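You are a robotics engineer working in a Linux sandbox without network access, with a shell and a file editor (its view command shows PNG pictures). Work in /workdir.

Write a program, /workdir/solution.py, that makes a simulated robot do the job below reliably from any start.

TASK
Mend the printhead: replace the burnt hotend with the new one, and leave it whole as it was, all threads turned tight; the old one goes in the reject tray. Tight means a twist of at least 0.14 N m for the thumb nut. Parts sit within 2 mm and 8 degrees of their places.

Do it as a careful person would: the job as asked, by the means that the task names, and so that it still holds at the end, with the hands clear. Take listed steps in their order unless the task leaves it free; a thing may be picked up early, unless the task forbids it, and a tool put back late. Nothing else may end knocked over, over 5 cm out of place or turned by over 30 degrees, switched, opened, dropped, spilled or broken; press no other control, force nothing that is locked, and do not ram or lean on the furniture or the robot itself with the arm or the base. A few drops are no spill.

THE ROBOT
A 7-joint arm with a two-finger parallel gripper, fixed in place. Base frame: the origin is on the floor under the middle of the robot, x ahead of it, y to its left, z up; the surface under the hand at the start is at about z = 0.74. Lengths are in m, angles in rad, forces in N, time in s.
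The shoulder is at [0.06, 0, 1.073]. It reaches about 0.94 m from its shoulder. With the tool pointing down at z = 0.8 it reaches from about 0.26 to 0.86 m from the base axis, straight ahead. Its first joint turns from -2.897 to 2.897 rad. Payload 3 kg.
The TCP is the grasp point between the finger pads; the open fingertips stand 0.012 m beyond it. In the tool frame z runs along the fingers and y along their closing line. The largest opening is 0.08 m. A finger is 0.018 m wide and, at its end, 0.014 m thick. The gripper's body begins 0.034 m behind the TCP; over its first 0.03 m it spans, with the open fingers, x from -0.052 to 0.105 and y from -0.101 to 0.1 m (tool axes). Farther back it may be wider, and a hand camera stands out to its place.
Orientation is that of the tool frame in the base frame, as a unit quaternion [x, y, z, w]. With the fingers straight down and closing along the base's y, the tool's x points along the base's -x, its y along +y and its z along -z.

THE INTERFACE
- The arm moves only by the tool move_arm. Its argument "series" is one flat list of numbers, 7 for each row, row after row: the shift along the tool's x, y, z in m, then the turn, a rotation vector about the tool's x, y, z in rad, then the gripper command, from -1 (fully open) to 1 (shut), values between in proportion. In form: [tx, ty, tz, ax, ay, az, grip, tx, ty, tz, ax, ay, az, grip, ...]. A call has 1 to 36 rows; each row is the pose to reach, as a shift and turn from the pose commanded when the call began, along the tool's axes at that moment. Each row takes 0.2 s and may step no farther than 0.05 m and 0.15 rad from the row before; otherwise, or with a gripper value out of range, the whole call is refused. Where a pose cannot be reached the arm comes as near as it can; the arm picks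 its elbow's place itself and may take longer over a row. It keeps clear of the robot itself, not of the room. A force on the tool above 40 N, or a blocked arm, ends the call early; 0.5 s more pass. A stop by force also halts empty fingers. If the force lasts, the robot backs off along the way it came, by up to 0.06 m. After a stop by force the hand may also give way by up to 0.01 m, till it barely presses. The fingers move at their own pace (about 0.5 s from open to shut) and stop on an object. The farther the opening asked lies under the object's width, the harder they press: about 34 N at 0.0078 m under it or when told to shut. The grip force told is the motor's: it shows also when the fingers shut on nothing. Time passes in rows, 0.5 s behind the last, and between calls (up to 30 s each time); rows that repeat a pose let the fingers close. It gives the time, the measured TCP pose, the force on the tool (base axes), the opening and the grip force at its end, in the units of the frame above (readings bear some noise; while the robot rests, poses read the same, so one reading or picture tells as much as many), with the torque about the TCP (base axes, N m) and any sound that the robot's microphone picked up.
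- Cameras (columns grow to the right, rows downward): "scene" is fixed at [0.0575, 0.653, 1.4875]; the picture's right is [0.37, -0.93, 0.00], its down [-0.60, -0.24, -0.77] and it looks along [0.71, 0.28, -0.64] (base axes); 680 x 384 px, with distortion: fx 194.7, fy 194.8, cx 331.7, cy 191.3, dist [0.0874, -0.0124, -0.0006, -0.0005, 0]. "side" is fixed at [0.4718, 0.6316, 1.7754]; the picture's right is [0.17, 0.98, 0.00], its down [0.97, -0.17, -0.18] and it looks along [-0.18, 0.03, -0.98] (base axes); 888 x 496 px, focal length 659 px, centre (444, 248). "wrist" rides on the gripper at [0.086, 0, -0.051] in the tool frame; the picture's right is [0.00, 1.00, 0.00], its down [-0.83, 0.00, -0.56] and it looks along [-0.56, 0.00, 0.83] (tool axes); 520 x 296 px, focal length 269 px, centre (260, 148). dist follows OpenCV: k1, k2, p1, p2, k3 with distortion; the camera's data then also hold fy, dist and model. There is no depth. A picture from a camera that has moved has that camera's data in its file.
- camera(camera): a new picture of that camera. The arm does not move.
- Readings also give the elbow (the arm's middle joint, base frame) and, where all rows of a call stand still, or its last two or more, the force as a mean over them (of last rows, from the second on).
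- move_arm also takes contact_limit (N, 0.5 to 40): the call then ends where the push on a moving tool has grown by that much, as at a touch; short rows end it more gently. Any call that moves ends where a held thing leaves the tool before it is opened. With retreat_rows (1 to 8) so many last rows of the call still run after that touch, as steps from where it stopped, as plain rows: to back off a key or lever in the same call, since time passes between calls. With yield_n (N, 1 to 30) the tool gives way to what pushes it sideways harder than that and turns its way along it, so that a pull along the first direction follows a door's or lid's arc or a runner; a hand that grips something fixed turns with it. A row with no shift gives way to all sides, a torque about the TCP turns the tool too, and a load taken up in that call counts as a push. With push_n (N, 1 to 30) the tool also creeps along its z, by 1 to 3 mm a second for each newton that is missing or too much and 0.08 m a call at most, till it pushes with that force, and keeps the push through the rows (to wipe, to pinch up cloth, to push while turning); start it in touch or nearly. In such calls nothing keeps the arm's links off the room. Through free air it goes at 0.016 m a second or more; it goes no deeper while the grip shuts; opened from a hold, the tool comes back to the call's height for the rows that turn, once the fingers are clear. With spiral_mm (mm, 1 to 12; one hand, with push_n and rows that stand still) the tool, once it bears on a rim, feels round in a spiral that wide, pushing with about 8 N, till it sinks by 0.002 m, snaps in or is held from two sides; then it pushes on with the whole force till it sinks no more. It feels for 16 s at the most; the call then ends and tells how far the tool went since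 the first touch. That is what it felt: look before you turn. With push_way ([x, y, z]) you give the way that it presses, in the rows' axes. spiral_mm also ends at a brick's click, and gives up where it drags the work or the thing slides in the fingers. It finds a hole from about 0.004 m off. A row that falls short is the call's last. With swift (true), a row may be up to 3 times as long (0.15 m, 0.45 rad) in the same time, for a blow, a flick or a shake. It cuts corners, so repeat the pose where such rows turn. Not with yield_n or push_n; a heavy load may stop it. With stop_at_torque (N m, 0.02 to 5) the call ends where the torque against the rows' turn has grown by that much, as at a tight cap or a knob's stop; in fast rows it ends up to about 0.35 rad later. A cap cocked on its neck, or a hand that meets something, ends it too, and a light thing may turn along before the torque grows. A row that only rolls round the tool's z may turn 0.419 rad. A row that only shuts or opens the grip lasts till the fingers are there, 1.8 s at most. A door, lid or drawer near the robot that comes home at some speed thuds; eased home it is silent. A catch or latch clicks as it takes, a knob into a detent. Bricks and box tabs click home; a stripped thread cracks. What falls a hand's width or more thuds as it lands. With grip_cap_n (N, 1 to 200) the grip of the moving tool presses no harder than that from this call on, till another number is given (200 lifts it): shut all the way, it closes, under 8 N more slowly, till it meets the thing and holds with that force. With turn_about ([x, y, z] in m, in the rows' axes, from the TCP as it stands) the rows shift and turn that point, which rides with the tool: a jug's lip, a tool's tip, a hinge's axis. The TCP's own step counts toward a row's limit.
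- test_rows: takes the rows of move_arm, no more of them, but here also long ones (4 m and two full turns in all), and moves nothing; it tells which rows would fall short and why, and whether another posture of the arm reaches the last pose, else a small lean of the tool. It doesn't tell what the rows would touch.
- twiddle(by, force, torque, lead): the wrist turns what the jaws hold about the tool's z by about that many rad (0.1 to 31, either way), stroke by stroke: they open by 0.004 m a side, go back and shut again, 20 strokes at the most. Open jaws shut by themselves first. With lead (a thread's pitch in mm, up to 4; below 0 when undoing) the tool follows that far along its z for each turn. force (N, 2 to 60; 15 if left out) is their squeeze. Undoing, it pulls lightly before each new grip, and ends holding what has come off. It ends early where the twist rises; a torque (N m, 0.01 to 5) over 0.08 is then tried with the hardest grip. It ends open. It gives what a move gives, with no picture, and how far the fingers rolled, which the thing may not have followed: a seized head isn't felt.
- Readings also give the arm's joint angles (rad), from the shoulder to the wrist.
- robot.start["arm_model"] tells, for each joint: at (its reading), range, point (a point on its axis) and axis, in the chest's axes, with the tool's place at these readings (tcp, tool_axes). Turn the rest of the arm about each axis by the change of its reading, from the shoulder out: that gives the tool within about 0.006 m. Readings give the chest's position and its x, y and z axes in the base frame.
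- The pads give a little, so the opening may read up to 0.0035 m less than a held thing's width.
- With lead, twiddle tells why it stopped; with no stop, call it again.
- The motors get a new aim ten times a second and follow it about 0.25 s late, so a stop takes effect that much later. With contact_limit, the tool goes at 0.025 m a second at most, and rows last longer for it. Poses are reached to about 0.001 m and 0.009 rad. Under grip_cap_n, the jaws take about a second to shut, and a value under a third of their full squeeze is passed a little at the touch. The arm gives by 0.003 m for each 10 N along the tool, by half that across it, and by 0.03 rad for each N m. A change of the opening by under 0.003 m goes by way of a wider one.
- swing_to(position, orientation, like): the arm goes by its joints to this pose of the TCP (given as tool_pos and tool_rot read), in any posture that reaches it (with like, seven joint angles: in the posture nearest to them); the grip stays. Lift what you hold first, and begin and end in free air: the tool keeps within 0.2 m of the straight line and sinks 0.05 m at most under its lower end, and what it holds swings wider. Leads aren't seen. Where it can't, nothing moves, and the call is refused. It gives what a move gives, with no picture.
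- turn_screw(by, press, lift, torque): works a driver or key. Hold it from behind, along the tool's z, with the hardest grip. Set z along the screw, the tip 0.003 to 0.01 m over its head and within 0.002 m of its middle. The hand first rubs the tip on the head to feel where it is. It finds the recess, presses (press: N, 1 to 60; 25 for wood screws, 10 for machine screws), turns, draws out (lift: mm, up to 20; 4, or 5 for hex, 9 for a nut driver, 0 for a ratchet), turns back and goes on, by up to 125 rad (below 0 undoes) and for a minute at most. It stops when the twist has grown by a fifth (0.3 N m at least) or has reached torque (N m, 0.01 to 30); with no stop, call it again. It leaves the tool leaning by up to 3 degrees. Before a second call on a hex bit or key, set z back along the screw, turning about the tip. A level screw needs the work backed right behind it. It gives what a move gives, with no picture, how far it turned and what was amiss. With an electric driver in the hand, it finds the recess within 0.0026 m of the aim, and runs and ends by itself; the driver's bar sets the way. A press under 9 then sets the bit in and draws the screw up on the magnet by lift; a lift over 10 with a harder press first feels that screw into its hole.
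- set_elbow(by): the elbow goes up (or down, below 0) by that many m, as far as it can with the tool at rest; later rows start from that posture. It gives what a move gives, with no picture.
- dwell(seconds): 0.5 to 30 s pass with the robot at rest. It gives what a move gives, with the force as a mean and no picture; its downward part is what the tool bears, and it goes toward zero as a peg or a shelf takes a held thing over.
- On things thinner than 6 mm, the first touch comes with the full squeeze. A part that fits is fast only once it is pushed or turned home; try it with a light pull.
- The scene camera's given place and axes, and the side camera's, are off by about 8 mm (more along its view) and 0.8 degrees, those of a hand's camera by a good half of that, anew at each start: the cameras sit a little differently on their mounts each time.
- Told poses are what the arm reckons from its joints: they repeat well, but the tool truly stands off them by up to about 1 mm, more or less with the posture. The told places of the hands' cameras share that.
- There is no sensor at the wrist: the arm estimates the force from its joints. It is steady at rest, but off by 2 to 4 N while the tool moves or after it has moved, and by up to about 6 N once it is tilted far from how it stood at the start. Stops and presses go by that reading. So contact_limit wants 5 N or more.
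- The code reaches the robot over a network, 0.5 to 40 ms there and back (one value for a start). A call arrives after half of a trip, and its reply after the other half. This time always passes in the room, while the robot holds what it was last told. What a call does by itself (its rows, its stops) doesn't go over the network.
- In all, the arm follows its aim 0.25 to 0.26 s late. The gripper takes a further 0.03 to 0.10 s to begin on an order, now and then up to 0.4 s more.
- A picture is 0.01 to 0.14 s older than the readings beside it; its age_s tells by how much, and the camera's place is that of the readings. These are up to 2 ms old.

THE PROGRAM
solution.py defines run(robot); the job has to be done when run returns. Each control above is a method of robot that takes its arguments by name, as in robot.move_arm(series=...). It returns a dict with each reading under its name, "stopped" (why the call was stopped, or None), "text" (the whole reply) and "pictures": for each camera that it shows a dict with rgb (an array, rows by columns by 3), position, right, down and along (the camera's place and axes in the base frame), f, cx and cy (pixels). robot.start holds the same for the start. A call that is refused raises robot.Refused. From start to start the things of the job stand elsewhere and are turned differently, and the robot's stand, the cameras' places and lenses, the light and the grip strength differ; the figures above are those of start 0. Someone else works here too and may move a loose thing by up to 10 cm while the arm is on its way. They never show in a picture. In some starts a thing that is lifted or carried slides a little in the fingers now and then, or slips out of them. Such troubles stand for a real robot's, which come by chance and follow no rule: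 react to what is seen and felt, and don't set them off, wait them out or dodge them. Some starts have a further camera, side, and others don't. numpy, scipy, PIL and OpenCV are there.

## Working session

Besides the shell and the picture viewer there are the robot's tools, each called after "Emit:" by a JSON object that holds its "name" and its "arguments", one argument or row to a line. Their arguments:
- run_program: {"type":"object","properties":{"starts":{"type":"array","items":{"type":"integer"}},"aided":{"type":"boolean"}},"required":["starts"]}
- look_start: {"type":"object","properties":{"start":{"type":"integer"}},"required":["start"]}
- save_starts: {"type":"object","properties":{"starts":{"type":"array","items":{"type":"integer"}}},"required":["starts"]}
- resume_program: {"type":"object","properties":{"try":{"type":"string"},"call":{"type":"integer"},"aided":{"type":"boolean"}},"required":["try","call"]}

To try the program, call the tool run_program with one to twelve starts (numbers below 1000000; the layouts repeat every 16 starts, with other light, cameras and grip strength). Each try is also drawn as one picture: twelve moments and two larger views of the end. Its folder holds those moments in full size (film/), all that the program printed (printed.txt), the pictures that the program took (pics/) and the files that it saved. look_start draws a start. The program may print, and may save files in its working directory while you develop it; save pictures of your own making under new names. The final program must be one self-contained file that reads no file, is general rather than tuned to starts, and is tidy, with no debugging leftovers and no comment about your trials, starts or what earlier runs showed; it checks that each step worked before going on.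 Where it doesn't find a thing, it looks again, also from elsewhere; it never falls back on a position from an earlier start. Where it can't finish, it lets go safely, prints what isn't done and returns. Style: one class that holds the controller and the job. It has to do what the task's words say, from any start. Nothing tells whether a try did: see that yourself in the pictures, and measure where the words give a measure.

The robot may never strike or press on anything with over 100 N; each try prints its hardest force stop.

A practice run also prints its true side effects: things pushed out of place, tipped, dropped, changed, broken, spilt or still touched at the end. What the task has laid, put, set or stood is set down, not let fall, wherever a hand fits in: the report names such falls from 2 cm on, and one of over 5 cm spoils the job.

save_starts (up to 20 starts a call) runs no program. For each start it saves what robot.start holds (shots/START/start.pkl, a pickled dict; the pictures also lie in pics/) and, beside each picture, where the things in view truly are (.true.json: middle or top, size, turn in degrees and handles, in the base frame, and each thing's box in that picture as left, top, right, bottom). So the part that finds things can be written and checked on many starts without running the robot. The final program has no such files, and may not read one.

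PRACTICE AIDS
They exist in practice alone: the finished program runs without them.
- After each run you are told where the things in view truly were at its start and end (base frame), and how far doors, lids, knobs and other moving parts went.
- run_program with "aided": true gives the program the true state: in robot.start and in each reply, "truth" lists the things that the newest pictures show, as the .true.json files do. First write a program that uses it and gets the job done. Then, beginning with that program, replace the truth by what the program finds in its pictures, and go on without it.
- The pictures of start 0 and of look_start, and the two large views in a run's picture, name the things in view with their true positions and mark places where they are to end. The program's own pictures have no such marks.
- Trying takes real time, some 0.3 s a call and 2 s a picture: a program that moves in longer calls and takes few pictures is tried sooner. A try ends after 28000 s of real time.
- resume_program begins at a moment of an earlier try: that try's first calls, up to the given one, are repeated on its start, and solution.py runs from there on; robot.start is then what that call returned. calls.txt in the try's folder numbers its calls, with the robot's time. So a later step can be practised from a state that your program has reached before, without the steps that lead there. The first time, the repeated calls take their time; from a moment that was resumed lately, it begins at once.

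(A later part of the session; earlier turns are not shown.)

```bash
cd /workdir && ls runs/018_start9; cat runs/018_start9/printed.txt; grep -n "====" runs/018_start9/trace.txt; awk '/==== fit the rear thumb nut/{f=1} f' runs/018_start9/trace.txt | cut -c1-220 | head -150
```

```text
calls.txt
film
film.png
pics
printed.txt
solution.py
states.pkl
trace.txt
Trying to fit the rear thumb nut: the rear thumb nut did not run down its thread
Trying to fit the rear thumb nut: the rear thumb nut did not run down its thread
The printhead is mended.
1:==== survey the bench call 0 t 0.0
66:==== take off the front thumb nut call 31 t 61.9
107:==== take off the rear thumb nut call 104 t 175.8
148:==== take off the cowl call 177 t 285.4
171:==== take off the fan call 192 t 308.4
194:==== take off the clamp call 207 t 331.0
217:==== put the burnt hotend in the reject tray call 223 t 356.6
245:==== fit the new hotend call 243 t 384.1
272:==== fit the clamp call 273 t 426.7
299:==== fit the fan call 300 t 466.8
326:==== fit the cowl call 330 t 508.5
353:==== fit the rear thumb nut call 357 t 546.4
689:==== fit the front thumb nut call 840 t 1754.9
778:==== check the reject tray call 943 t 2020.9
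787:==== withdraw call 947 t 2024.5
==== fit the rear thumb nut call 357 t 546.4
> fit(rear thumb nut) call 357
  > fetch(rear thumb nut) call 357
    plan_grasp(rear thumb nut) = G(tool([105.4, -55.0, 30.5] yaw 121.2 lean 0.2) w21.4 c0.00 True)
    > pick(rear thumb nut, G(tool([105.4, -55.0, 30.5] yaw 121.2 lean 0.2) w21.4 c0.00 True)) call 357
      > take_hold(rear thumb nut, G(tool([105.4, -55.0, 30.5] yaw 121.2 lean 0.2) w21.4 c0.00 True)) call 357
          best_fit() = (pose([105.3, -55.1, 1.0] zxy [1.9, 0.2, 0.3]), 0.909)
        confirm(rear thumb nut, .) = True pic 51
        feel(tool([105.4, -55.2, 36.5] yaw 121.2 lean 0.2), 0.0025) = False err [-0.09, -0.15, 0.01] 0.21 F [0.4, -1.1, 1.7]
        aim(tool([105.4, -55.2, 36.5] yaw 121.2 lean 0.2), 0.0005) = None err [-0.09, -0.15, 0.01] 0.21 F [0.4, -1.1, 1.7]
        feel(tool([105.4, -55.2, 30.5] yaw 121.2 lean 0.2)) = False err [-0.14, -0.08, -0.39] 0.21 F [0.0, -0.7, 1.5]
        shut(20) = 0.0206
        refine() = (pose([105.5, -54.8, 15.5] zxy [1.3, 0.2, 0.2]), 0.8509)
      inspect(rear thumb nut) = . in_hand [-0.12, 0.02, 29.06] [-0.3, 0.1, 120.0] pic 52
  > insert(rear thumb nut) call 366
      refine() = (pose([-35.7, 22.7, 63.8] zxy [0.3, 0.0, 0.2]), 0.8616)
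    inspect(rear thumb nut) = . in_hand [0.08, -0.2, 29.31] [-0.4, 0.0, 120.0] pic 53
    refine() = (pose([0.4, 0.4, 0.0] zxy [-0.0, 0.0, -0.0]), 0.887)
    aim(tool([-34.8, 23.6, 89.3] yaw 120.0 lean 0.4)) = None err [-0.22, 0.27, -0.21] 0.43 F [-0.3, 0.3, 1.7]
    feel(tool([-34.8, 23.6, 78.6] yaw 120.0 lean 0.4)) = True err [-0.08, -0.58, 2.39] 0.43 F [-0.6, 0.0, 1.6]
  > tighten(rear thumb nut) call 376
    stroke_range(tool([-35.0, 23.0, 75.9] yaw 90.0 lean 0.0)) = (-0.5429, 4.307)
    > nut_rise(rear thumb nut) call 376
      look([0.3962, 0.6724, 0.8058], 0.13, 0.789) = . pic 54
      refine() = (pose([0.5, 0.5, 0.0] zxy [-0.0, 0.0, 0.0]), 0.7979)
      refine() = (pose([-34.7, 23.6, 46.2] zxy [-0.0, 0.0, -0.0]), 0.3622)
      refine() = (pose([-34.7, 23.5, 50.4] zxy [-0.0, -0.0, -0.0]), 0.8861)
      refine() = (pose([-34.7, 23.5, 50.5] zxy [-0.0, -0.0, -0.0]), 0.8846)
      refine() = (pose([-34.7, 23.5, 50.7] zxy [-0.0, -0.0, -0.0]), 0.8904)
      refine() = (pose([-34.7, 23.5, 51.0] zxy [-0.0, -0.0, -0.0]), 0.7699)
      refine() = (pose([-34.5, 23.5, 56.6] zxy [-0.0, 0.0, -0.0]), 0.1736)
    nut_rise() = 0.004256
    feel(tool([-35.0, 23.0, 82.2] yaw -68.4 lean 0.0), 0.0025) = False err [0.55, -0.27, -0.46] 0.26 F [0.0, 0.2, 0.5]
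    aim(tool([-35.0, 23.0, 80.2] yaw -68.4 lean 0.0), 0.0004) = None err [0.48, 0.36, 0.44] 0.23 F [0.0, -0.8, 0.6]
    shut(16) = 0.0209
    shut(16) = 0.0206
    shut(16) = 0.0211
    shut(16) = 0.0211
    shut(16) = 0.0209
    shut(16) = 0.0209
    > nut_rise(rear thumb nut) call 428
      look([0.3962, 0.6724, 0.8058], 0.13, 0.789) = . pic 55
      refine() = (pose([0.2, 0.4, 0.0] zxy [-0.1, 0.0, 0.0]), 0.8065)
      refine() = (pose([-34.9, 23.4, 46.8] zxy [-0.1, 0.0, -0.0]), 0.882)
      refine() = (pose([-34.9, 23.4, 46.9] zxy [-0.1, 0.0, -0.0]), 0.8809)
      refine() = (pose([-34.9, 23.4, 47.1] zxy [-0.1, 0.0, -0.0]), 0.882)
      refine() = (pose([-34.9, 23.4, 53.5] zxy [-0.1, 0.0, 0.0]), 0.2181)
      refine() = (pose([-35.0, 23.5, 55.4] zxy [-0.1, 0.0, 0.0]), 0.2347)
      refine() = (pose([-34.9, 23.5, 57.1] zxy [-0.1, -0.0, 0.0]), 0.2411)
    nut_rise() = 0.0003614
    feel(tool([-35.0, 23.0, 78.3] yaw 152.6 lean 0.0), 0.0025) = False err [-0.58, 0.3, 0.54] 0.21 F [-0.5, -0.3, 1.5]
    aim(tool([-35.0, 23.0, 76.3] yaw 152.6 lean 0.0), 0.0004) = None err [0.13, 0.3, 0.04] 0.36 F [1.0, -0.2, 1.5]
    # twiddle call 438 t 699.3 w 0.0329 ['fingers rolled: 7.994', 'strokes: 4']
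    > nut_rise(rear thumb nut) call 439
      look([0.3962, 0.6724, 0.8058], 0.13, 0.789) = . pic 56
      refine() = (pose([0.5, 0.6, 0.0] zxy [-0.0, 0.0, 0.0]), 0.8115)
      refine() = (pose([-34.6, 23.6, 45.9] zxy [-0.0, 0.0, -0.0]), 0.9134)
      refine() = (pose([-34.6, 23.5, 46.0] zxy [-0.0, 0.0, -0.0]), 0.8853)
      refine() = (pose([-34.6, 23.5, 47.1] zxy [-0.0, -0.0, 0.0]), 0.6085)
      refine() = (pose([-34.6, 23.6, 53.5] zxy [-0.0, 0.0, 0.0]), 0.2919)
      refine() = (pose([-34.6, 23.6, 55.0] zxy [-0.0, -0.0, 0.0]), 0.3255)
      refine() = (pose([-34.6, 23.6, 56.3] zxy [-0.0, -0.0, 0.0]), 0.331)
    nut_rise() = -0.0004912
    feel(tool([-35.0, 23.0, 77.9] yaw 152.6 lean 0.0), 0.0025) = False err [0.2, 0.08, -0.3] 0.12 F [0.4, -0.8, 0.1]
    aim(tool([-35.0, 23.0, 75.9] yaw 152.6 lean 0.0), 0.0004) = None err [-0.01, -0.13, -0.2] 0.12 F [1.2, -0.3, 0.6]
    # twiddle call 448 t 755.3 w 0.0326 ['fingers rolled: 7.994', 'strokes: 5']
    > nut_rise(rear thumb nut) call 449
      look([0.3962, 0.6724, 0.8058], 0.13, 0.789) = . pic 57
      refine() = (pose([0.2, 0.5, 0.0] zxy [-0.0, 0.0, 0.0]), 0.8343)
      refine() = (pose([-34.9, 23.4, 45.7] zxy [-0.0, 0.0, -0.0]), 0.8888)
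      refine() = (pose([-34.9, 23.4, 45.8] zxy [-0.0, 0.0, -0.0]), 0.8594)
      refine() = (pose([-34.6, 23.4, 47.9] zxy [-0.0, -0.0, -0.0]), 0.3286)
      refine() = (pose([-34.9, 23.5, 53.0] zxy [-0.0, 0.0, 0.0]), 0.2462)
      refine() = (pose([-34.8, 23.5, 55.8] zxy [-0.0, -0.0, 0.0]), 0.2804)
      refine() = (pose([-34.7, 23.5, 56.3] zxy [-0.0, -0.0, -0.0]), 0.2839)
    nut_rise() = -0.000674
    feel(tool([-35.0, 23.0, 77.9] yaw 152.6 lean 0.0), 0.0025) = False err [0.27, -0.55, -0.1] 0.16 F [0.7, 0.4, 0.1]
    aim(tool([-35.0, 23.0, 75.9] yaw 152.6 lean 0.0), 0.0004) = None err [0.13, 0.58, 0.1] 0.27 F [0.3, -1.0, -0.1]
    # twiddle call 459 t 816.7 w 0.0338 ['fingers rolled: 7.994', 'strokes: 6']
    > nut_rise(rear thumb nut) call 460
      look([0.3962, 0.6724, 0.8058], 0.13, 0.789) = . pic 58
      refine() = (pose([0.8, 0.9, 0.0] zxy [0.0, 0.0, 0.0]), 0.6124)
      refine() = (pose([-34.2, 23.8, 46.4] zxy [0.0, -0.0, -0.0]), 0.8915)
      refine() = (pose([-34.2, 23.8, 46.6] zxy [0.0, -0.0, -0.0]), 0.8962)
      refine() = (pose([-34.2, 23.8, 46.8] zxy [0.0, -0.0, -0.0]), 0.8096)
      refine() = (pose([-34.1, 23.9, 53.0] zxy [-0.0, -0.0, -0.0]), 0.2885)
      refine() = (pose([-34.1, 23.9, 55.5] zxy [-0.0, -0.0, -0.0]), 0.3416)
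      refine() = (pose([-34.1, 23.9, 56.7] zxy [-0.0, -0.0, -0.0]), 0.3847)
    nut_rise() = 0.000195
    feel(tool([-35.0, 23.0, 78.1] yaw 152.6 lean 0.0), 0.0025) = False err [-0.22, 0.08, -0.3] 0.23 F [0.0, -0.5, 1.2]
    aim(tool([-35.0, 23.0, 76.1] yaw 152.6 lean 0.0), 0.0004) = None err [-0.29, 0.16, -0.1] 0.23 F [-0.2, -1.0, 1.0]
    # twiddle call 468 t 863.0 w 0.0338 ['fingers rolled: 7.994', 'strokes: 4']
    > nut_rise(rear thumb nut) call 469
      look([0.3962, 0.6724, 0.8058], 0.13, 0.789) = . pic 59
      refine() = (pose([0.4, 0.6, 0.0] zxy [-0.0, 0.0, 0.0]), 0.797)
      refine() = (pose([-34.7, 23.6, 46.0] zxy [-0.0, 0.0, -0.0]), 0.8723)
      refine() = (pose([-34.7, 23.6, 46.1] zxy [-0.0, 0.0, -0.0]), 0.8547)
      refine() = (pose([-34.6, 23.6, 46.9] zxy [-0.0, -0.0, 0.0]), 0.5936)
      refine() = (pose([-34.7, 23.7, 53.3] zxy [-0.0, 0.0, 0.0]), 0.2857)
      refine() = (pose([-34.7, 23.6, 55.1] zxy [-0.0, -0.0, 0.0]), 0.3037)
      refine() = (pose([-34.7, 23.6, 56.5] zxy [-0.0, -0.0, 0.0]), 0.3665)
    nut_rise() = -0.0004294
    feel(tool([-35.0, 23.0, 77.9] yaw 152.6 lean 0.0), 0.0025) = False err [-0.15, 0.72, 0.7] 0.12 F [0.0, -0.8, 0.8]
    aim(tool([-35.0, 23.0, 75.9] yaw 152.6 lean 0.0), 0.0004) = None err [-0.51, -0.34, 0.2] 0.16 F [-0.3, -0.4, 0.4]
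    # twiddle call 479 t 926.8 w 0.0331 ['fingers rolled: 7.994', 'strokes: 7']
    > nut_rise(rear thumb nut) call 480
      look([0.3962, 0.6724, 0.8058], 0.13, 0.789) = . pic 60
      refine() = (pose([0.1, 0.7, 0.0] zxy [-0.0, 0.0, 0.0]), 0.8157)
      refine() = (pose([-34.9, 23.7, 45.9] zxy [-0.0, -0.0, -0.0]), 0.8623)
      refine() = (pose([-34.9, 23.6, 46.1] zxy [-0.0, 0.0, -0.0]), 0.8181)
      refine() = (pose([-34.9, 23.6, 47.4] zxy [-0.0, -0.0, 0.0]), 0.5373)
      refine() = (pose([-34.8, 23.7, 53.3] zxy [-0.0, 0.0, 0.0]), 0.2551)
      refine() = (pose([-34.8, 23.7, 54.5] zxy [-0.0, -0.0, 0.0]), 0.229)
      refine() = (pose([-34.8, 23.7, 57.0] zxy [-0.0, -0.0, 0.0]), 0.2779)
    nut_rise() = -0.0004898
    feel(tool([-35.0, 23.0, 77.9] yaw 152.6 lean 0.0), 0.0025) = False err [-0.58, -0.41, -0.1] 0.35 F [0.4, 0.1, 2.0]
    aim(tool([-35.0, 23.0, 75.9] yaw 152.6 lean 0.0), 0.0004) = None err [0.06, -0.2, -0.2] 0.35 F [0.6, -0.5, 0.8]
    # twiddle call 490 t 976.1 w 0.0331 ['fingers rolled: 7.994', 'strokes: 4']
    plan_grasp(rear thumb nut) = G(tool([-35.0, 23.0, 75.4] yaw 120.0 lean 0.0) w21.4 c0.00 True)
    > pick(rear thumb nut, G(tool([-35.0, 23.0, 75.4] yaw 120.0 lean 0.0) w21.4 c0.00 True)) call 491
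      > unscrew(rear thumb nut, G(tool([-35.0, 23.0, 75.4] yaw 120.0 lean 0.0) w21.4 c0.00 True)) call 491
        > nut_rise(rear thumb nut) call 491
          look([0.3962, 0.6724, 0.8058], 0.13, 0.789) = . pic 61
          refine() = (pose([0.0, 0.4, 0.0] zxy [-0.0, 0.0, 0.0]), 0.8468)
          refine() = (pose([-35.1, 23.3, 45.8] zxy [-0.0, 0.0, -0.0]), 0.892)
          refine() = (pose([-35.1, 23.3, 45.9] zxy [-0.0, 0.0, -0.0]), 0.8911)
          refine() = (pose([-35.1, 23.3, 47.7] zxy [-0.0, -0.0, 0.0]), 0.4152)
          refine() = (pose([-35.0, 23.4, 53.5] zxy [-0.0, 0.0, 0.0]), 0.2397)
          refine() = (pose([-35.1, 23.4, 54.8] zxy [-0.0, -0.0, 0.0]), 0.2186)
          refine() = (pose([-35.0, 23.4, 56.8] zxy [-0.0, -0.0, 0.0]), 0.2676)
        nut_rise() = -0.0006363
        stroke_range(tool([-35.0, 23.0, 75.4] yaw 120.0 lean 0.0)) = (-0.5429, 4.307)
        feel(tool([-35.0, 23.0, 77.9] yaw 13.7 lean 0.0), 0.0025) = False err [0.34, -0.34, -0.5] 0.39 F [0.5, 0.8, 0.2]
        aim(tool([-35.0, 23.0, 75.9] yaw 13.7 lean 0.0), 0.0004) = None err [-0.58, 0.01, -0.1] 0.27 F [0.2, -0.6, 0.4]
        shut(200) = 0.0204
        shut(20) = 0.0206
        shut(20) = 0.0209
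        shut(20) = 0.0209
        shut(20) = 0.0204
        shut(20) = 0.0206
        shut(20) = 0.0209
        shut(20) = 0.0209
        feel(tool([-35.0, 23.0, 85.2] yaw -68.4 lean 0.0)) = False err [-0.44, 0.3, -0.12] 0.26 F [-0.3, -0.8, -1.0]
        refine() = (pose([-36.1, 23.2, 70.6] zxy [171.5, -0.4, -0.2]), 0.7302)
      inspect(rear thumb nut) = . in_hand [0.23, -0.13, 29.0] [0.6, -0.4, 120.0] pic 62
  ! tighten: the rear thumb nut did not run down its thread
! fit: the rear thumb nut did not run down its thread
> fit(rear thumb nut) call 555
  > fetch(rear thumb nut) call 555
  > insert(rear thumb nut) call 555
```

View /workdir/runs/018_start15/film.png

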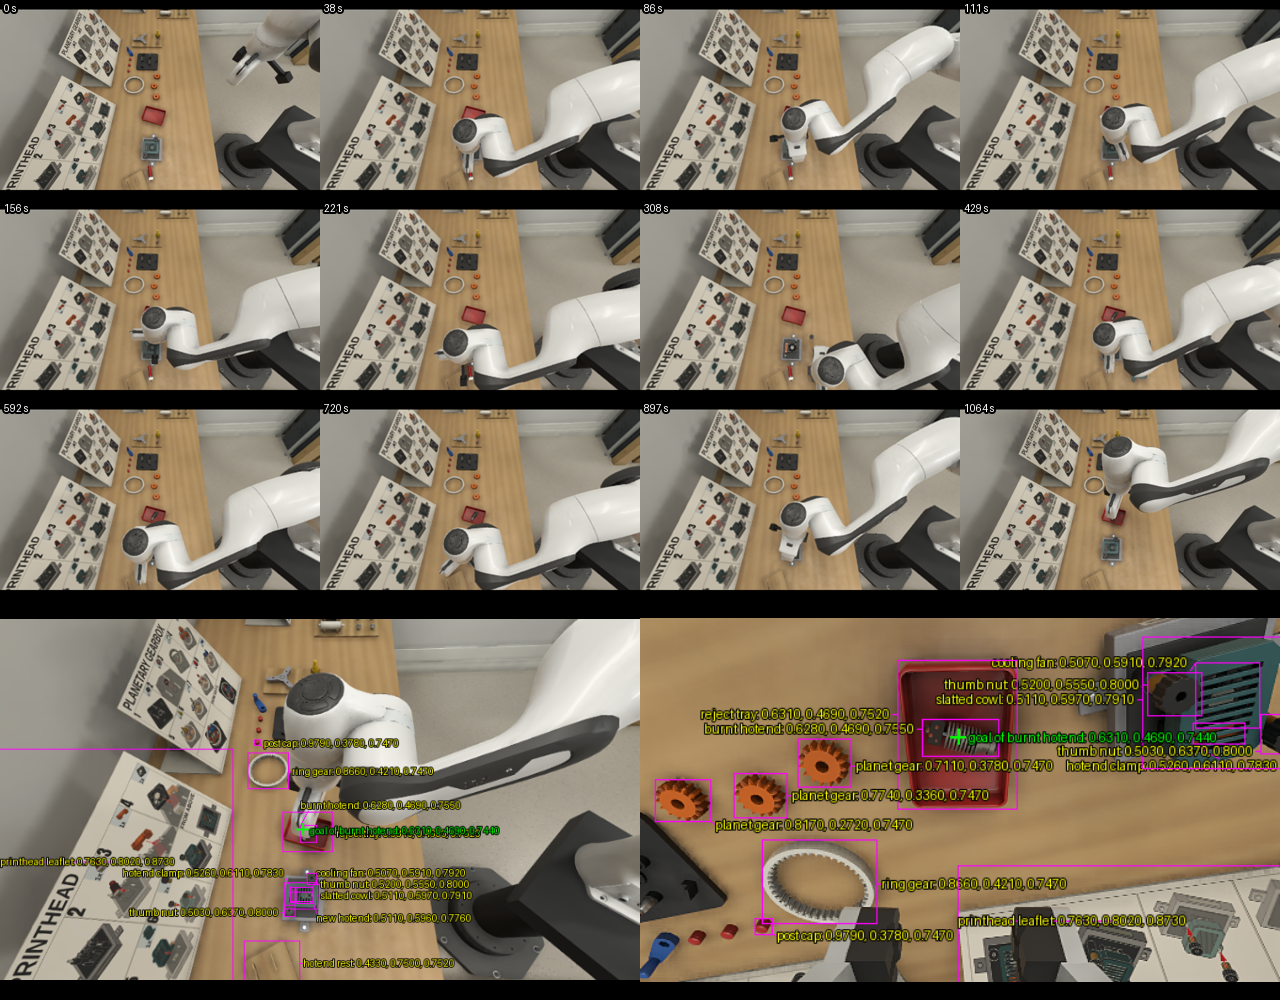

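```bash
cd /workdir && for s in 6 9 13 15; do echo start $s; grep -E "twiddle|nut_rise\(\) =|==== fit the .* nut" runs/018_start$s/trace.txt | cut -c1-260; done; sed -n 430,450p runs/018_start9/calls.txt | cut -c1-250
```

```text
start 6
      nut_rise() = -0.0001208
      nut_rise() = 0.0001725
==== fit the rear thumb nut call 382 t 587.9
    nut_rise() = 0.004148
    nut_rise() = 0.0007141
    # twiddle call 460 t 739.6 w 0.0325 ['fingers rolled: 7.994', 'strokes: 4']
    nut_rise() = -0.0004907
    # twiddle call 469 t 786.9 w 0.0336 ['fingers rolled: 7.994', 'strokes: 4']
    nut_rise() = -0.0005097
    # twiddle call 480 t 838.3 w 0.0333 ['fingers rolled: 4.381', 'strokes: 5', 'stopped: the twist at the wrist rose to the torque asked for']
    nut_rise() = -0.0004825
==== fit the front thumb nut call 483 t 841.4
    nut_rise() = 0.004082
    nut_rise() = 0.0001353
    # twiddle call 563 t 993.3 w 0.0342 ['fingers rolled: 7.994', 'strokes: 4']
    nut_rise() = -0.0008218
    # twiddle call 572 t 1044.2 w 0.0333 ['fingers rolled: 7.313', 'strokes: 5', 'stopped: the twist at the wrist rose to the torque asked for']
    nut_rise() = -0.0009103
start 9
      nut_rise() = -0.0002131
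      nut_rise() = 0.0002004
==== fit the rear thumb nut call 357 t 546.4
    nut_rise() = 0.004256
    nut_rise() = 0.0003614
    # twiddle call 438 t 699.3 w 0.0329 ['fingers rolled: 7.994', 'strokes: 4']
    nut_rise() = -0.0004912
    # twiddle call 448 t 755.3 w 0.0326 ['fingers rolled: 7.994', 'strokes: 5']
    nut_rise() = -0.000674
    # twiddle call 459 t 816.7 w 0.0338 ['fingers rolled: 7.994', 'strokes: 6']
    nut_rise() = 0.000195
    # twiddle call 468 t 863.0 w 0.0338 ['fingers rolled: 7.994', 'strokes: 4']
    nut_rise() = -0.0004294
    # twiddle call 479 t 926.8 w 0.0331 ['fingers rolled: 7.994', 'strokes: 7']
    nut_rise() = -0.0004898
    # twiddle call 490 t 976.1 w 0.0331 ['fingers rolled: 7.994', 'strokes: 4']
        nut_rise() = -0.0006363
    nut_rise() = 0.004008
    nut_rise() = 0.0004283
    # twiddle call 628 t 1223.1 w 0.0324 ['fingers rolled: 7.994', 'strokes: 4']
    nut_rise() = -0.0005502
    # twiddle call 639 t 1272.0 w 0.0329 ['fingers rolled: 7.994', 'strokes: 4']
    nut_rise() = -0.0004476
    # twiddle call 650 t 1333.7 w 0.0331 ['fingers rolled: 7.994', 'strokes: 6']
    nut_rise() = -0.0006752
    # twiddle call 661 t 1387.1 w 0.0331 ['fingers rolled: 7.994', 'strokes: 4']
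    nut_rise() = -0.0006865
    # twiddle call 672 t 1435.7 w 0.0331 ['fingers rolled: 7.994', 'strokes: 4']
    nut_rise() = -0.0002931
    # twiddle call 683 t 1481.0 w 0.0334 ['fingers rolled: 5.079', 'strokes: 4', 'stopped: the twist at the wrist rose to the torque asked for']
        nut_rise() = -0.000467
    nut_rise() = 0.004426
    nut_rise() = 0.000116
    # twiddle call 837 t 1751.3 w 0.0324 ['fingers rolled: 6.458', 'strokes: 5', 'stopped: the twist at the wrist rose to the torque asked for']
    nut_rise() = -0.0005045
==== fit the front thumb nut call 840 t 1754.9
    nut_rise() = 0.00428
    nut_rise() = 0.0004559
    # twiddle call 918 t 1901.8 w 0.0331 ['fingers rolled: 7.994', 'strokes: 4']
    nut_rise() = -0.0004814
    # twiddle call 929 t 1957.9 w 0.0329 ['fingers rolled: 7.994', 'strokes: 4']
    nut_rise() = -0.000509
    # twiddle call 940 t 2015.3 w 0.0326 ['fingers rolled: 3.944', 'strokes: 6', 'stopped: the twist at the wrist rose to the torque asked for']
    nut_rise() = -0.0004044
start 13
      nut_rise() = -9.279e-05
      nut_rise() = -0.0003033
==== fit the rear thumb nut call 423 t 663.1
    nut_rise() = 0.003936
    nut_rise() = 0.0003544
    # twiddle call 504 t 819.9 w 0.0338 ['fingers rolled: 7.994', 'strokes: 4']
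    nut_rise() = -0.0006202
    # twiddle call 515 t 870.2 w 0.0329 ['fingers rolled: 7.994', 'strokes: 4']
    nut_rise() = -0.0008392
    # twiddle call 525 t 918.7 w 0.0332 ['fingers rolled: 4.189', 'strokes: 5', 'stopped: the twist at the wrist rose to the torque asked for']
    nut_rise() = -0.0008201
==== fit the front thumb nut call 528 t 922.4
start 15
      nut_rise() = 5.839e-05
      nut_rise() = 0.0001282
==== fit the rear thumb nut call 358 t 570.1
    nut_rise() = 0.004025
    nut_rise() = 0.0005435
    # twiddle call 436 t 719.7 w 0.0329 ['fingers rolled: 7.994', 'strokes: 4']
    nut_rise() = -0.0005912
    # twiddle call 447 t 770.3 w 0.0329 ['fingers rolled: 7.994', 'strokes: 4']
    nut_rise() = -0.0005249
    # twiddle call 456 t 849.5 w 0.0324 ['fingers rolled: 6.859', 'strokes: 10', 'stopped: the twist at the wrist rose to the torque asked for']
    nut_rise() = -0.0005803
==== fit the front thumb nut call 460 t 857.6
    nut_rise() = 0.003719
    nut_rise() = 0.0006852
    # twiddle call 541 t 1013.0 w 0.0338 ['fingers rolled: 7.994', 'strokes: 4']
    nut_rise() = -0.0002862
    # twiddle call 552 t 1054.6 w 0.0324 ['fingers rolled: 3.281', 'strokes: 4', 'stopped: the twist at the wrist rose to the torque asked for']
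    nut_rise() = -0.0007708
430 657.2 s camera
431 659.6 s move_arm
432 660.3 s move_arm
433 663.0 s move_arm
434 664.7 s move_arm
435 666.8 s move_arm
436 668.7 s move_arm
437 670.8 s move_arm
438 699.3 s twiddle
439 700.8 s move_arm
440 702.5 s move_arm
441 702.5 s camera
442 705.0 s move_arm
443 706.2 s move_arm
444 708.9 s move_arm
445 710.8 s move_arm
446 712.7 s move_arm
447 714.6 s move_arm
448 755.3 s twiddle
449 756.8 s move_arm
450 758.1 s move_arm
```

```bash
cd /workdir && awk '/==== fit the front thumb nut/{f=1} f' runs/018_start13/trace.txt | cut -c1-230 | head -170
```

```text
==== fit the front thumb nut call 528 t 922.4
> fit(front thumb nut) call 528
  > fetch(front thumb nut) call 528
    plan_grasp(front thumb nut) = G(tool([-0.2, -114.7, 30.2] yaw 90.3 lean 0.6) w21.4 c0.00 True)
    > pick(front thumb nut, G(tool([-0.2, -114.7, 30.2] yaw 90.3 lean 0.6) w21.4 c0.00 True)) call 528
      > take_hold(front thumb nut, G(tool([-0.2, -114.7, 30.2] yaw 90.3 lean 0.6) w21.4 c0.00 True)) call 528
          best_fit() = (pose([-0.3, -114.5, 0.7] zxy [0.3, 0.6, 0.2]), 0.9163)
        confirm(front thumb nut, .) = True pic 68
        feel(tool([-0.3, -114.9, 36.2] yaw 90.3 lean 0.6), 0.0025) = False err [0.39, -0.45, 0.27] 0.26 F [-2.1, 0.9, 0.2]
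        aim(tool([-0.3, -114.9, 36.2] yaw 90.3 lean 0.6), 0.0005) = None err [0.18, -0.52, -1.03] 0.24 F [-2.3, -0.6, -0.8]
        feel(tool([-0.3, -114.9, 30.2] yaw 90.3 lean 0.6)) = False err [0.2, -0.44, -0.83] 0.24 F [-0.8, 0.3, -0.7]
        shut(20) = 0.0208
        refine() = (pose([0.7, -113.8, 14.9] zxy [0.4, 0.6, 0.3]), 0.7993)
      inspect(front thumb nut) = . in_hand [-0.41, -0.38, 28.82] [-0.1, -0.1, 90.0] pic 69
  > insert(front thumb nut) call 541
    # move_arm call 542 t 943.6 w 0.0 ['stopped in row 11: the held thing left the tool; the commanded pose is now the measured one']
  ! insert: the front thumb nut slipped out of the fingers
! fit: the front thumb nut slipped out of the fingers
> fit(front thumb nut) call 543
  > fetch(front thumb nut) call 543
    > locate(front thumb nut) call 543
      look([0.4492, 0.4846, 0.769], 0.2, 0.7858) = . pic 70
        recognise(., front thumb nut, [360], [9], [0.4492, 0.4846, 0.799], 0.16) = (0, None)
      recognise_near() = pose([7.7, -22.0, 69.2] zxy [84.7, 79.0, 5.5])
      > measure(front thumb nut, pose([7.7, -22.0, 69.2] zxy [84.7, 79.0, 5.5]), [9]) call 546
        look([0.4403, 0.4942, 0.8109], 0.16, 0.524) = . pic 71
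          recognise(., front thumb nut, [72], [9], [0.4403, 0.4942, 0.8109], 0.06) = (0, None)
        recognise_near() = pose([8.4, -9.0, 64.0] zxy [87.6, 74.9, 2.4])
        look([0.4403, 0.4942, 0.8109], 0.16, 0.524) = . pic 72
          recognise(., front thumb nut, [72], [9], [0.4403, 0.4942, 0.8109], 0.06) = (0, None)
        recognise_near() = None
      look([0.4492, 0.4846, 0.769], 0.34, 0.7858) = . pic 73
      recognise(., front thumb nut, [72], [9], [0.4492, 0.4846, 0.8057], 0.45) = (1.032, pose([-185.9, 350.0, 6.9] zxy [-0.8, 77.1, -0.0]))
      look([0.2919, 0.5603, 0.739], 0.4, 0.7858, 0.25) = . pic 74
      recognise(., front thumb nut, [72], [9], [0.4492, 0.4846, 0.8057], 0.45) = (0, None)
      look([0.4759, 0.3765, 0.739], 0.4, 0.7858, 0.25) = . pic 75
      recognise(., front thumb nut, [72], [9], [0.4492, 0.4846, 0.8057], 0.45) = (0, None)
      look([0.5607, 0.4473, 0.739], 0.36, 0.7858, 0) = . pic 76
      recognise(., front thumb nut, [72], [9], [0.4492, 0.4846, 0.8057], 0.45) = (1.075, pose([-251.3, 347.1, 7.0] zxy [34.2, 76.8, 0.2]))
      look([0.3626, 0.6452, 0.739], 0.36, 0.7858, 0) = . pic 77
      recognise(., front thumb nut, [72], [9], [0.4492, 0.4846, 0.8057], 0.45) = (0.8758, pose([-132.7, 343.7, 6.7] zxy [-32.7, 76.7, -0.1]))
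      look([0.2282, 0.7371, 0.739], 0.4, 0.7858) = . pic 78
      recognise(., front thumb nut, [72], [9], [0.4492, 0.4846, 0.8057], 0.45) = (1.215, tool([-28.5, -115.0, 28.0] yaw -106.0 lean 1.1))
      > measure(front thumb nut, tool([-28.5, -115.0, 28.0] yaw -106.0 lean 1.1), [9]) call 562
        look([0.3392, 0.4637, 0.7528], 0.16, 0.7858) = . pic 79
          recognise(., front thumb nut, [72], [9], [0.3392, 0.4637, 0.7528], 0.06) = (1.481, tool([-30.1, -115.3, 27.9] yaw -133.5 lean 1.0))
        recognise_near() = tool([-30.1, -115.3, 27.9] yaw -133.5 lean 1.0)
        look([0.3392, 0.4637, 0.7528], 0.16, 0.7858) = . pic 80
          recognise(., front thumb nut, [72], [9], [0.3392, 0.4637, 0.7528], 0.06) = (1.529, tool([-30.6, -115.3, 27.7] yaw -118.4 lean 1.0))
        recognise_near() = tool([-30.6, -115.3, 27.7] yaw -118.4 lean 1.0)
        refine() = (tool([-30.0, -115.9, 28.8] yaw -130.3 lean 1.4), 0.8886)
        refine() = (pose([-20.8, -125.2, 15.7] zxy [-130.2, -79.5, -172.9]), 0.3861)
        refine() = (pose([-28.9, -116.0, -0.2] zxy [44.8, -2.6, -1.1]), 0.2568)
        refine() = (tool([-30.0, -115.9, 28.7] yaw -117.0 lean 1.4), 0.8964)
        refine() = (pose([-17.5, -122.5, 16.7] zxy [-121.2, -76.4, 179.1]), 0.3526)
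        refine() = (pose([-29.9, -113.5, 0.4] zxy [58.7, 1.7, -3.8]), 0.3028)
        refine() = (pose([-137.8, -83.0, -0.2] zxy [-37.9, -0.5, -0.0]), 0.5212)
      measure() = tool([-30.0, -115.9, 28.7] yaw -117.0 lean 1.4)
    plan_grasp(front thumb nut) = G(tool([-30.2, -115.6, 15.4] yaw 33.0 lean 1.4) w21.4 c0.58 False)
    > pick(front thumb nut, G(tool([-30.2, -115.6, 15.4] yaw 33.0 lean 1.4) w21.4 c0.58 False)) call 566
      > take_hold(front thumb nut, G(tool([-30.2, -115.6, 15.4] yaw 33.0 lean 1.4) w21.4 c0.58 False)) call 566
          best_fit() = (tool([-30.0, -116.1, 28.7] yaw -117.3 lean 1.4), 0.8787)
        confirm(front thumb nut, .) = True pic 81
        feel(tool([-30.1, -116.0, 21.4] yaw 33.0 lean 1.4), 0.0025) = False err [-0.06, -0.24, 0.55] 0.28 F [-2.4, -0.9, 0.0]
        aim(tool([-30.1, -116.0, 21.4] yaw 33.0 lean 1.4), 0.0005) = None err [0.72, 0.4, 0.45] 0.33 F [-1.2, -0.8, -0.2]
        feel(tool([-30.1, -115.8, 15.4] yaw 33.0 lean 1.4)) = False err [0.52, 0.69, 0.45] 0.33 F [-1.7, -0.8, -1.2]
        shut(20) = 0.0208
        refine() = (tool([-29.3, -115.2, 44.2] yaw -116.9 lean 3.6), 0.7657)
      inspect(front thumb nut) = . in_hand [-0.47, 0.51, -13.73] [179.2, 3.4, -29.9] pic 82
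    > set_down(front thumb nut, [120]) call 579
      plan_placing(front thumb nut, [120]) = tool([-0.3, -115.6, 17.6] yaw -90.0 lean 45.0)
        refine() = (tool([-0.7, -125.7, 61.1] yaw 120.3 lean 48.5), 0.7585)
      inspect(front thumb nut) = . in_hand [-0.68, 0.32, -13.97] [178.9, 3.5, -30.0] pic 83
      feel(tool([-0.3, -115.6, 25.5] yaw -90.0 lean 45.0), 0.0025) = False err [-0.59, -0.05, 0.42] 0.31 F [-1.1, -1.4, 0.7]
      feel(tool([-0.3, -115.6, 11.5] yaw -90.0 lean 45.0)) = True err [-0.8, 0.44, 6.42] 0.31 F [-1.4, -0.4, -0.5]
    > locate(front thumb nut) call 587
      look([0.3586, 0.4444, 0.7569], 0.2, 0.7858) = . pic 84
        recognise(., front thumb nut, [72], [9], [0.3512, 0.4368, 0.739], 0.16) = (1.318, tool([-1.4, -95.8, 28.1] yaw -119.5 lean 1.0))
      recognise_near() = tool([-1.4, -95.8, 28.1] yaw -119.5 lean 1.0)
      > measure(front thumb nut, tool([-1.4, -95.8, 28.1] yaw -119.5 lean 1.0), [9]) call 590
        look([0.3719, 0.4584, 0.7528], 0.16, 0.7858) = . pic 85
          recognise(., front thumb nut, [72], [9], [0.3719, 0.4584, 0.7528], 0.06) = (1.514, tool([-1.3, -96.0, 27.9] yaw -117.6 lean 1.2))
        recognise_near() = tool([-1.3, -96.0, 27.9] yaw -117.6 lean 1.2)
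        look([0.3719, 0.4584, 0.7528], 0.16, 0.7858) = . pic 86
          recognise(., front thumb nut, [72], [9], [0.3719, 0.4584, 0.7528], 0.06) = (1.461, tool([-0.5, -96.6, 27.7] yaw -14.3 lean 0.9))
        recognise_near() = tool([-0.5, -96.6, 27.7] yaw -14.3 lean 0.9)
        refine() = (tool([-1.4, -97.0, 29.2] yaw -117.3 lean 1.7), 0.8813)
        refine() = (pose([11.5, -102.5, 17.5] zxy [-121.8, -69.5, 178.8]), 0.3165)
        refine() = (pose([0.6, -94.4, 0.6] zxy [63.3, -1.0, -5.2]), 0.299)
        refine() = (tool([-1.4, -97.0, 29.2] yaw -14.6 lean 1.7), 0.8928)
        refine() = (pose([2.6, -80.9, 16.7] zxy [-11.7, -78.5, -178.4]), 0.2797)
        refine() = (pose([-2.0, -94.6, 0.5] zxy [170.1, -3.7, -2.4]), 0.2516)
      measure() = tool([-1.4, -97.0, 29.2] yaw -14.6 lean 1.7)
    plan_grasp(front thumb nut) = G(tool([-1.3, -96.4, 15.9] yaw 90.4 lean 0.5) w21.4 c0.58 False)
    > pick(front thumb nut, G(tool([-1.3, -96.4, 15.9] yaw 90.4 lean 0.5) w21.4 c0.58 False)) call 594
      > take_hold(front thumb nut, G(tool([-1.3, -96.4, 15.9] yaw 90.4 lean 0.5) w21.4 c0.58 False)) call 594
          best_fit() = (tool([-1.4, -96.8, 29.2] yaw 106.3 lean 1.8), 0.8834)
        confirm(front thumb nut, .) = True pic 87
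        feel(tool([-1.3, -96.1, 21.9] yaw 90.4 lean 0.5), 0.0025) = False err [0.03, 0.55, 1.02] 0.21 F [-2.1, -0.7, -0.1]
        aim(tool([-1.3, -96.1, 21.9] yaw 90.4 lean 0.5), 0.0005) = None err [0.03, 0.41, 0.12] 0.34 F [-0.8, -0.2, -0.7]
        feel(tool([-1.2, -96.1, 15.9] yaw 90.4 lean 0.5)) = False err [0.05, 0.9, -0.18] 0.34 F [-1.8, -0.2, -0.9]
        shut(20) = 0.0205
        refine() = (tool([-1.1, -95.9, 45.0] yaw 105.7 lean 3.1), 0.7805)
      inspect(front thumb nut) = . in_hand [-0.07, -0.19, -14.13] [-179.0, -2.8, 164.4] pic 88
    > set_down(front thumb nut, [120]) call 606
      plan_placing(front thumb nut, [120]) = tool([0.1, -115.5, 17.1] yaw -90.0 lean 45.0)
        refine() = (tool([-0.2, -126.3, 61.3] yaw -74.7 lean 48.8), 0.7991)
      inspect(front thumb nut) = . in_hand [-0.45, -0.44, -14.3] [-178.3, -3.7, 164.1] pic 89
      feel(tool([0.1, -115.5, 25.0] yaw -90.0 lean 45.0), 0.0025) = False err [-0.28, -0.53, 0.14] 0.32 F [-2.6, -0.1, 0.8]
      feel(tool([0.1, -115.5, 11.0] yaw -90.0 lean 45.0)) = True err [-0.42, -0.53, 7.24] 0.32 F [-3.5, -0.5, 1.6]
    > locate(front thumb nut) call 614
      look([0.3582, 0.4435, 0.7577], 0.2, 0.7858) = . pic 90
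        recognise(., front thumb nut, [72], [9], [0.3505, 0.4361, 0.739], 0.16) = (1.333, tool([-3.0, -94.3, 28.1] yaw -106.2 lean 0.9))
      recognise_near() = tool([-3.0, -94.3, 28.1] yaw -106.2 lean 0.9)
      > measure(front thumb nut, tool([-3.0, -94.3, 28.1] yaw -106.2 lean 0.9), [9]) call 617
        look([0.3718, 0.4606, 0.7529], 0.16, 0.7858) = . pic 91
          recognise(., front thumb nut, [72], [9], [0.3718, 0.4606, 0.7529], 0.06) = (1.479, tool([-3.0, -94.0, 27.7] yaw 62.7 lean 0.7))
        recognise_near() = tool([-3.0, -94.0, 27.7] yaw 62.7 lean 0.7)
        look([0.3718, 0.4606, 0.7529], 0.16, 0.7858) = . pic 92
          recognise(., front thumb nut, [72], [9], [0.3718, 0.4606, 0.7529], 0.06) = (1.51, tool([-2.8, -95.1, 27.9] yaw -103.6 lean 0.7))
        recognise_near() = tool([-2.8, -95.1, 27.9] yaw -103.6 lean 0.7)
        refine() = (tool([-3.2, -95.2, 28.9] yaw 63.8 lean 1.1), 0.8602)
        refine() = (pose([-16.3, -88.1, 17.9] zxy [65.8, -77.6, -174.8]), 0.2967)
        refine() = (pose([-1.8, -92.6, 0.7] zxy [-120.8, -0.2, 5.1]), 0.305)
        refine() = (tool([-3.2, -95.1, 28.8] yaw -102.8 lean 1.1), 0.8697)
        refine() = (pose([9.8, -98.2, 20.9] zxy [-101.4, -77.5, 176.0]), 0.3083)
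        refine() = (pose([-1.5, -95.2, 0.7] zxy [72.9, -3.2, -1.1]), 0.2801)
      measure() = tool([-3.2, -95.1, 28.8] yaw -102.8 lean 1.1)
    plan_grasp(front thumb nut) = G(tool([-3.1, -94.8, 15.5] yaw 92.2 lean 0.6) w21.4 c0.58 False)
    > pick(front thumb nut, G(tool([-3.1, -94.8, 15.5] yaw 92.2 lean 0.6) w21.4 c0.58 False)) call 621
      > take_hold(front thumb nut, G(tool([-3.1, -94.8, 15.5] yaw 92.2 lean 0.6) w21.4 c0.58 False)) call 621
          best_fit() = (tool([-3.0, -95.1, 28.8] yaw -71.9 lean 1.3), 0.8564)
        confirm(front thumb nut, .) = True pic 93
        feel(tool([-2.9, -94.8, 21.5] yaw 92.2 lean 0.6), 0.0025) = False err [0.17, 0.39, 0.16] 0.51 F [-2.9, 0.3, -0.6]
        aim(tool([-2.9, -94.8, 21.5] yaw 92.2 lean 0.6), 0.0005) = None err [-0.18, -0.1, -0.44] 0.18 F [-2.2, -0.4, -1.4]
        feel(tool([-2.9, -94.8, 15.5] yaw 92.2 lean 0.6)) = False err [0.04, 0.04, -0.04] 0.18 F [-1.6, 0.8, -1.5]
        shut(20) = 0.0208
        refine() = (tool([-2.9, -94.1, 43.9] yaw -71.0 lean 4.2), 0.7638)
      inspect(front thumb nut) = . in_hand [-1.22, -0.47, -14.02] [177.8, 3.6, -16.8] pic 94
    > set_down(front thumb nut, [120]) call 632
      plan_placing(front thumb nut, [120]) = tool([0.2, -115.0, 17.7] yaw -90.0 lean 45.0)
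        refine() = (tool([-0.2, -125.9, 61.1] yaw 107.8 lean 49.3), 0.7918)
      inspect(front thumb nut) = . in_hand [-1.57, -0.7, -14.51] [177.5, 3.7, -18.3] pic 95
      feel(tool([0.2, -115.0, 25.5] yaw -90.0 lean 45.0), 0.0025) = False err [0.37, 0.9, 0.49] 0.09 F [-1.8, -0.4, 0.3]
      feel(tool([0.2, -115.0, 11.5] yaw -90.0 lean 45.0)) = True err [0.3, 0.13, 7.19] 0.19 F [-1.6, 0.5, -1.1]
    > locate(front thumb nut) call 640
      look([0.3589, 0.4433, 0.7576], 0.2, 0.7858) = . pic 96
        recognise(., front thumb nut, [72], [9], [0.3511, 0.4358, 0.739], 0.16) = (1.269, tool([0.3, -94.9, 28.1] yaw -118.3 lean 1.1))
      recognise_near() = tool([0.3, -94.9, 28.1] yaw -118.3 lean 1.1)
      > measure(front thumb nut, tool([0.3, -94.9, 28.1] yaw -118.3 lean 1.1), [9]) call 643
        look([0.3738, 0.4578, 0.7529], 0.16, 0.7858) = . pic 97
          recognise(., front thumb nut, [72], [9], [0.3738, 0.4578, 0.7529], 0.06) = (1.479, tool([0.5, -95.0, 28.0] yaw -118.1 lean 1.0))
        recognise_near() = tool([0.5, -95.0, 28.0] yaw -118.1 lean 1.0)
        look([0.3738, 0.4578, 0.7529], 0.16, 0.7858) = . pic 98
          recognise(., front thumb nut, [72], [9], [0.3738, 0.4578, 0.7529], 0.06) = (1.462, tool([1.1, -95.3, 27.7] yaw -59.1 lean 0.7))
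        recognise_near() = tool([1.1, -95.3, 27.7] yaw -59.1 lean 0.7)
        refine() = (tool([0.4, -95.7, 28.9] yaw -117.2 lean 1.5), 0.874)
        refine() = (pose([12.8, -103.0, 17.8] zxy [-122.7, -74.5, 179.9]), 0.2663)
        refine() = (pose([2.0, -93.1, 0.5] zxy [59.9, -0.3, -5.2]), 0.3101)
        refine() = (tool([0.4, -95.7, 28.8] yaw -59.2 lean 1.5), 0.8834)
        refine() = (pose([14.1, -87.3, 16.2] zxy [-46.2, -75.6, -164.2]), 0.2661)
        refine() = (pose([2.2, -93.2, 0.5] zxy [121.7, -4.9, -2.0]), 0.3195)
      measure() = tool([0.4, -95.7, 28.8] yaw -59.2 lean 1.5)
    plan_grasp(front thumb nut) = G(tool([0.5, -95.1, 15.5] yaw 90.8 lean 0.3) w21.4 c0.58 False)
    > pick(front thumb nut, G(tool([0.5, -95.1, 15.5] yaw 90.8 lean 0.3) w21.4 c0.58 False)) call 647
      > take_hold(front thumb nut, G(tool([0.5, -95.1, 15.5] yaw 90.8 lean 0.3) w21.4 c0.58 False)) call 647
          best_fit() = (tool([0.5, -95.6, 28.8] yaw 120.9 lean 1.6), 0.8801)
        confirm(front thumb nut, .) = True pic 99
        feel(tool([0.6, -95.0, 21.5] yaw 90.8 lean 0.3), 0.0025) = False err [-0.06, 0.35, 0.26] 0.17 F [-1.4, -0.2, -0.9]
        aim(tool([0.6, -95.0, 21.5] yaw 90.8 lean 0.3), 0.0005) = None err [-0.06, 0.35, 0.26] 0.17 F [-1.4, -0.2, -0.9]
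```

```bash
cd /workdir && awk '/==== fit the front thumb nut/{f=1} f' runs/018_start13/trace.txt | grep -E "slipped|# move|plan_grasp|measure\(\) =|shut|plan_placing|inspect" | cut -c1-200 | tail -42; grep -n "nut_rise(rear" runs/018_start15/trace.txt; ls dev
```

```text
      measure() = pose([28.2, -108.2, 6.1] zxy [-99.7, 75.0, 8.2])
    plan_grasp(front thumb nut) = G(tool([4.6, -109.4, 21.0] yaw 7.4 lean 13.7) w21.4 c1.26 False)
        shut(20) = 0.0205
      inspect(front thumb nut) = . in_hand [-21.88, -0.03, 19.14] [-41.9, -58.2, 46.6] pic 124
      plan_placing(front thumb nut, [120]) = tool([-2.9, -116.7, 31.4] yaw -150.0 lean 45.0)
      # move_arm call 759 t 1346.6 w 0.0 ['stopped in row 1: the held thing left the tool; the commanded pose is now the measured one']
    ! set_down: the front thumb nut slipped out of the fingers
  ! fetch: the front thumb nut slipped out of the fingers
! fit: the front thumb nut slipped out of the fingers
      measure() = pose([19.1, -102.5, 9.8] zxy [-65.6, 88.9, -12.5])
    plan_grasp(front thumb nut) = G(tool([-5.7, -108.8, 17.9] yaw 35.9 lean 20.0) w21.4 c1.94 False)
        shut(20) = 0.0232
      inspect(front thumb nut) = . in_hand [-21.62, -4.52, 16.12] [-50.1, -58.2, 66.5] pic 129
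      plan_placing(front thumb nut, [120]) = tool([17.0, -115.6, 29.7] yaw -0.0 lean 46.1)
      # move_arm call 777 t 1373.7 w 0.0 ['stopped in row 7: the held thing left the tool; the commanded pose is now the measured one']
    ! set_down: the front thumb nut slipped out of the fingers
  ! fetch: the front thumb nut slipped out of the fingers
! fit: the front thumb nut slipped out of the fingers
      measure() = tool([-28.9, -126.7, 28.9] yaw -103.3 lean 1.7)
    plan_grasp(front thumb nut) = G(tool([-28.6, -126.2, 15.6] yaw -140.8 lean 1.0) w21.2 c0.58 False)
        shut(20) = 0.0205
      inspect(front thumb nut) = . in_hand [-1.48, -0.96, -14.27] [178.0, 3.2, -7.7] pic 134
      plan_placing(front thumb nut, [120]) = tool([0.6, -114.5, 17.8] yaw -90.0 lean 45.0)
      inspect(front thumb nut) = . in_hand [-1.99, -0.78, -15.0] [177.7, 3.3, -8.6] pic 135
      measure() = tool([1.1, -100.9, 28.9] yaw -102.6 lean 1.7)
    plan_grasp(front thumb nut) = G(tool([1.0, -100.3, 15.6] yaw 99.9 lean 0.4) w21.2 c0.58 False)
        shut(20) = 0.0208
      inspect(front thumb nut) = . in_hand [-1.15, -0.21, -14.1] [-179.0, -2.9, 172.5] pic 140
      plan_placing(front thumb nut, [120]) = tool([0.0, -114.8, 17.8] yaw -90.0 lean 45.0)
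      # move_arm call 822 t 1456.1 w 0.0 ['stopped in row 21: the held thing left the tool; the commanded pose is now the measured one']
    ! set_down: the front thumb nut slipped out of the fingers
  ! fetch: the front thumb nut slipped out of the fingers
! fit: the front thumb nut slipped out of the fingers
      measure() = pose([64.0, -90.3, 6.1] zxy [-100.6, 75.7, 10.3])
    plan_grasp(front thumb nut) = G(tool([41.6, -92.0, 21.2] yaw -2.4 lean 9.8) w21.2 c0.58 False)
        shut(20) = 0.0205
      inspect(front thumb nut) = . in_hand [-22.33, 0.67, 14.87] [73.7, 34.5, -101.3] pic 145
      plan_placing(front thumb nut, [120]) = tool([-1.4, -116.9, 29.7] yaw -150.0 lean 45.3)
      # move_arm call 841 t 1488.4 w 0.0 ['stopped in row 3: the held thing left the tool; the commanded pose is now the measured one']
    ! set_down: the front thumb nut slipped out of the fingers
  ! fetch: the front thumb nut slipped out of the fingers
! fit: the front thumb nut slipped out of the fingers
115:      > nut_rise(rear thumb nut) call 104
377:    > nut_rise(rear thumb nut) call 377
395:    > nut_rise(rear thumb nut) call 426
408:    > nut_rise(rear thumb nut) call 437
421:    > nut_rise(rear thumb nut) call 448
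434:    > nut_rise(rear thumb nut) call 457
base.py
cal.pkl
cal2.pkl
e1.py
e10.py
e2.py
e3.py
e4.py
e5.py
e6.py
e7.py
e8.py
e9.py
ed.py
g0.py
g1.pkl
g1.py
g2.pkl
g2.py
g3.pkl
g3.py
g4.py
geo.py
lg.py
m.py
orth.py
rec.py
res.py
t1.py
t2.py
t3.py
t4.py
t5.pkl
t5.py
t6.py
t7.py
t8.py
things.pkl
tk.py
vis.py
x1.py
x2.py
```

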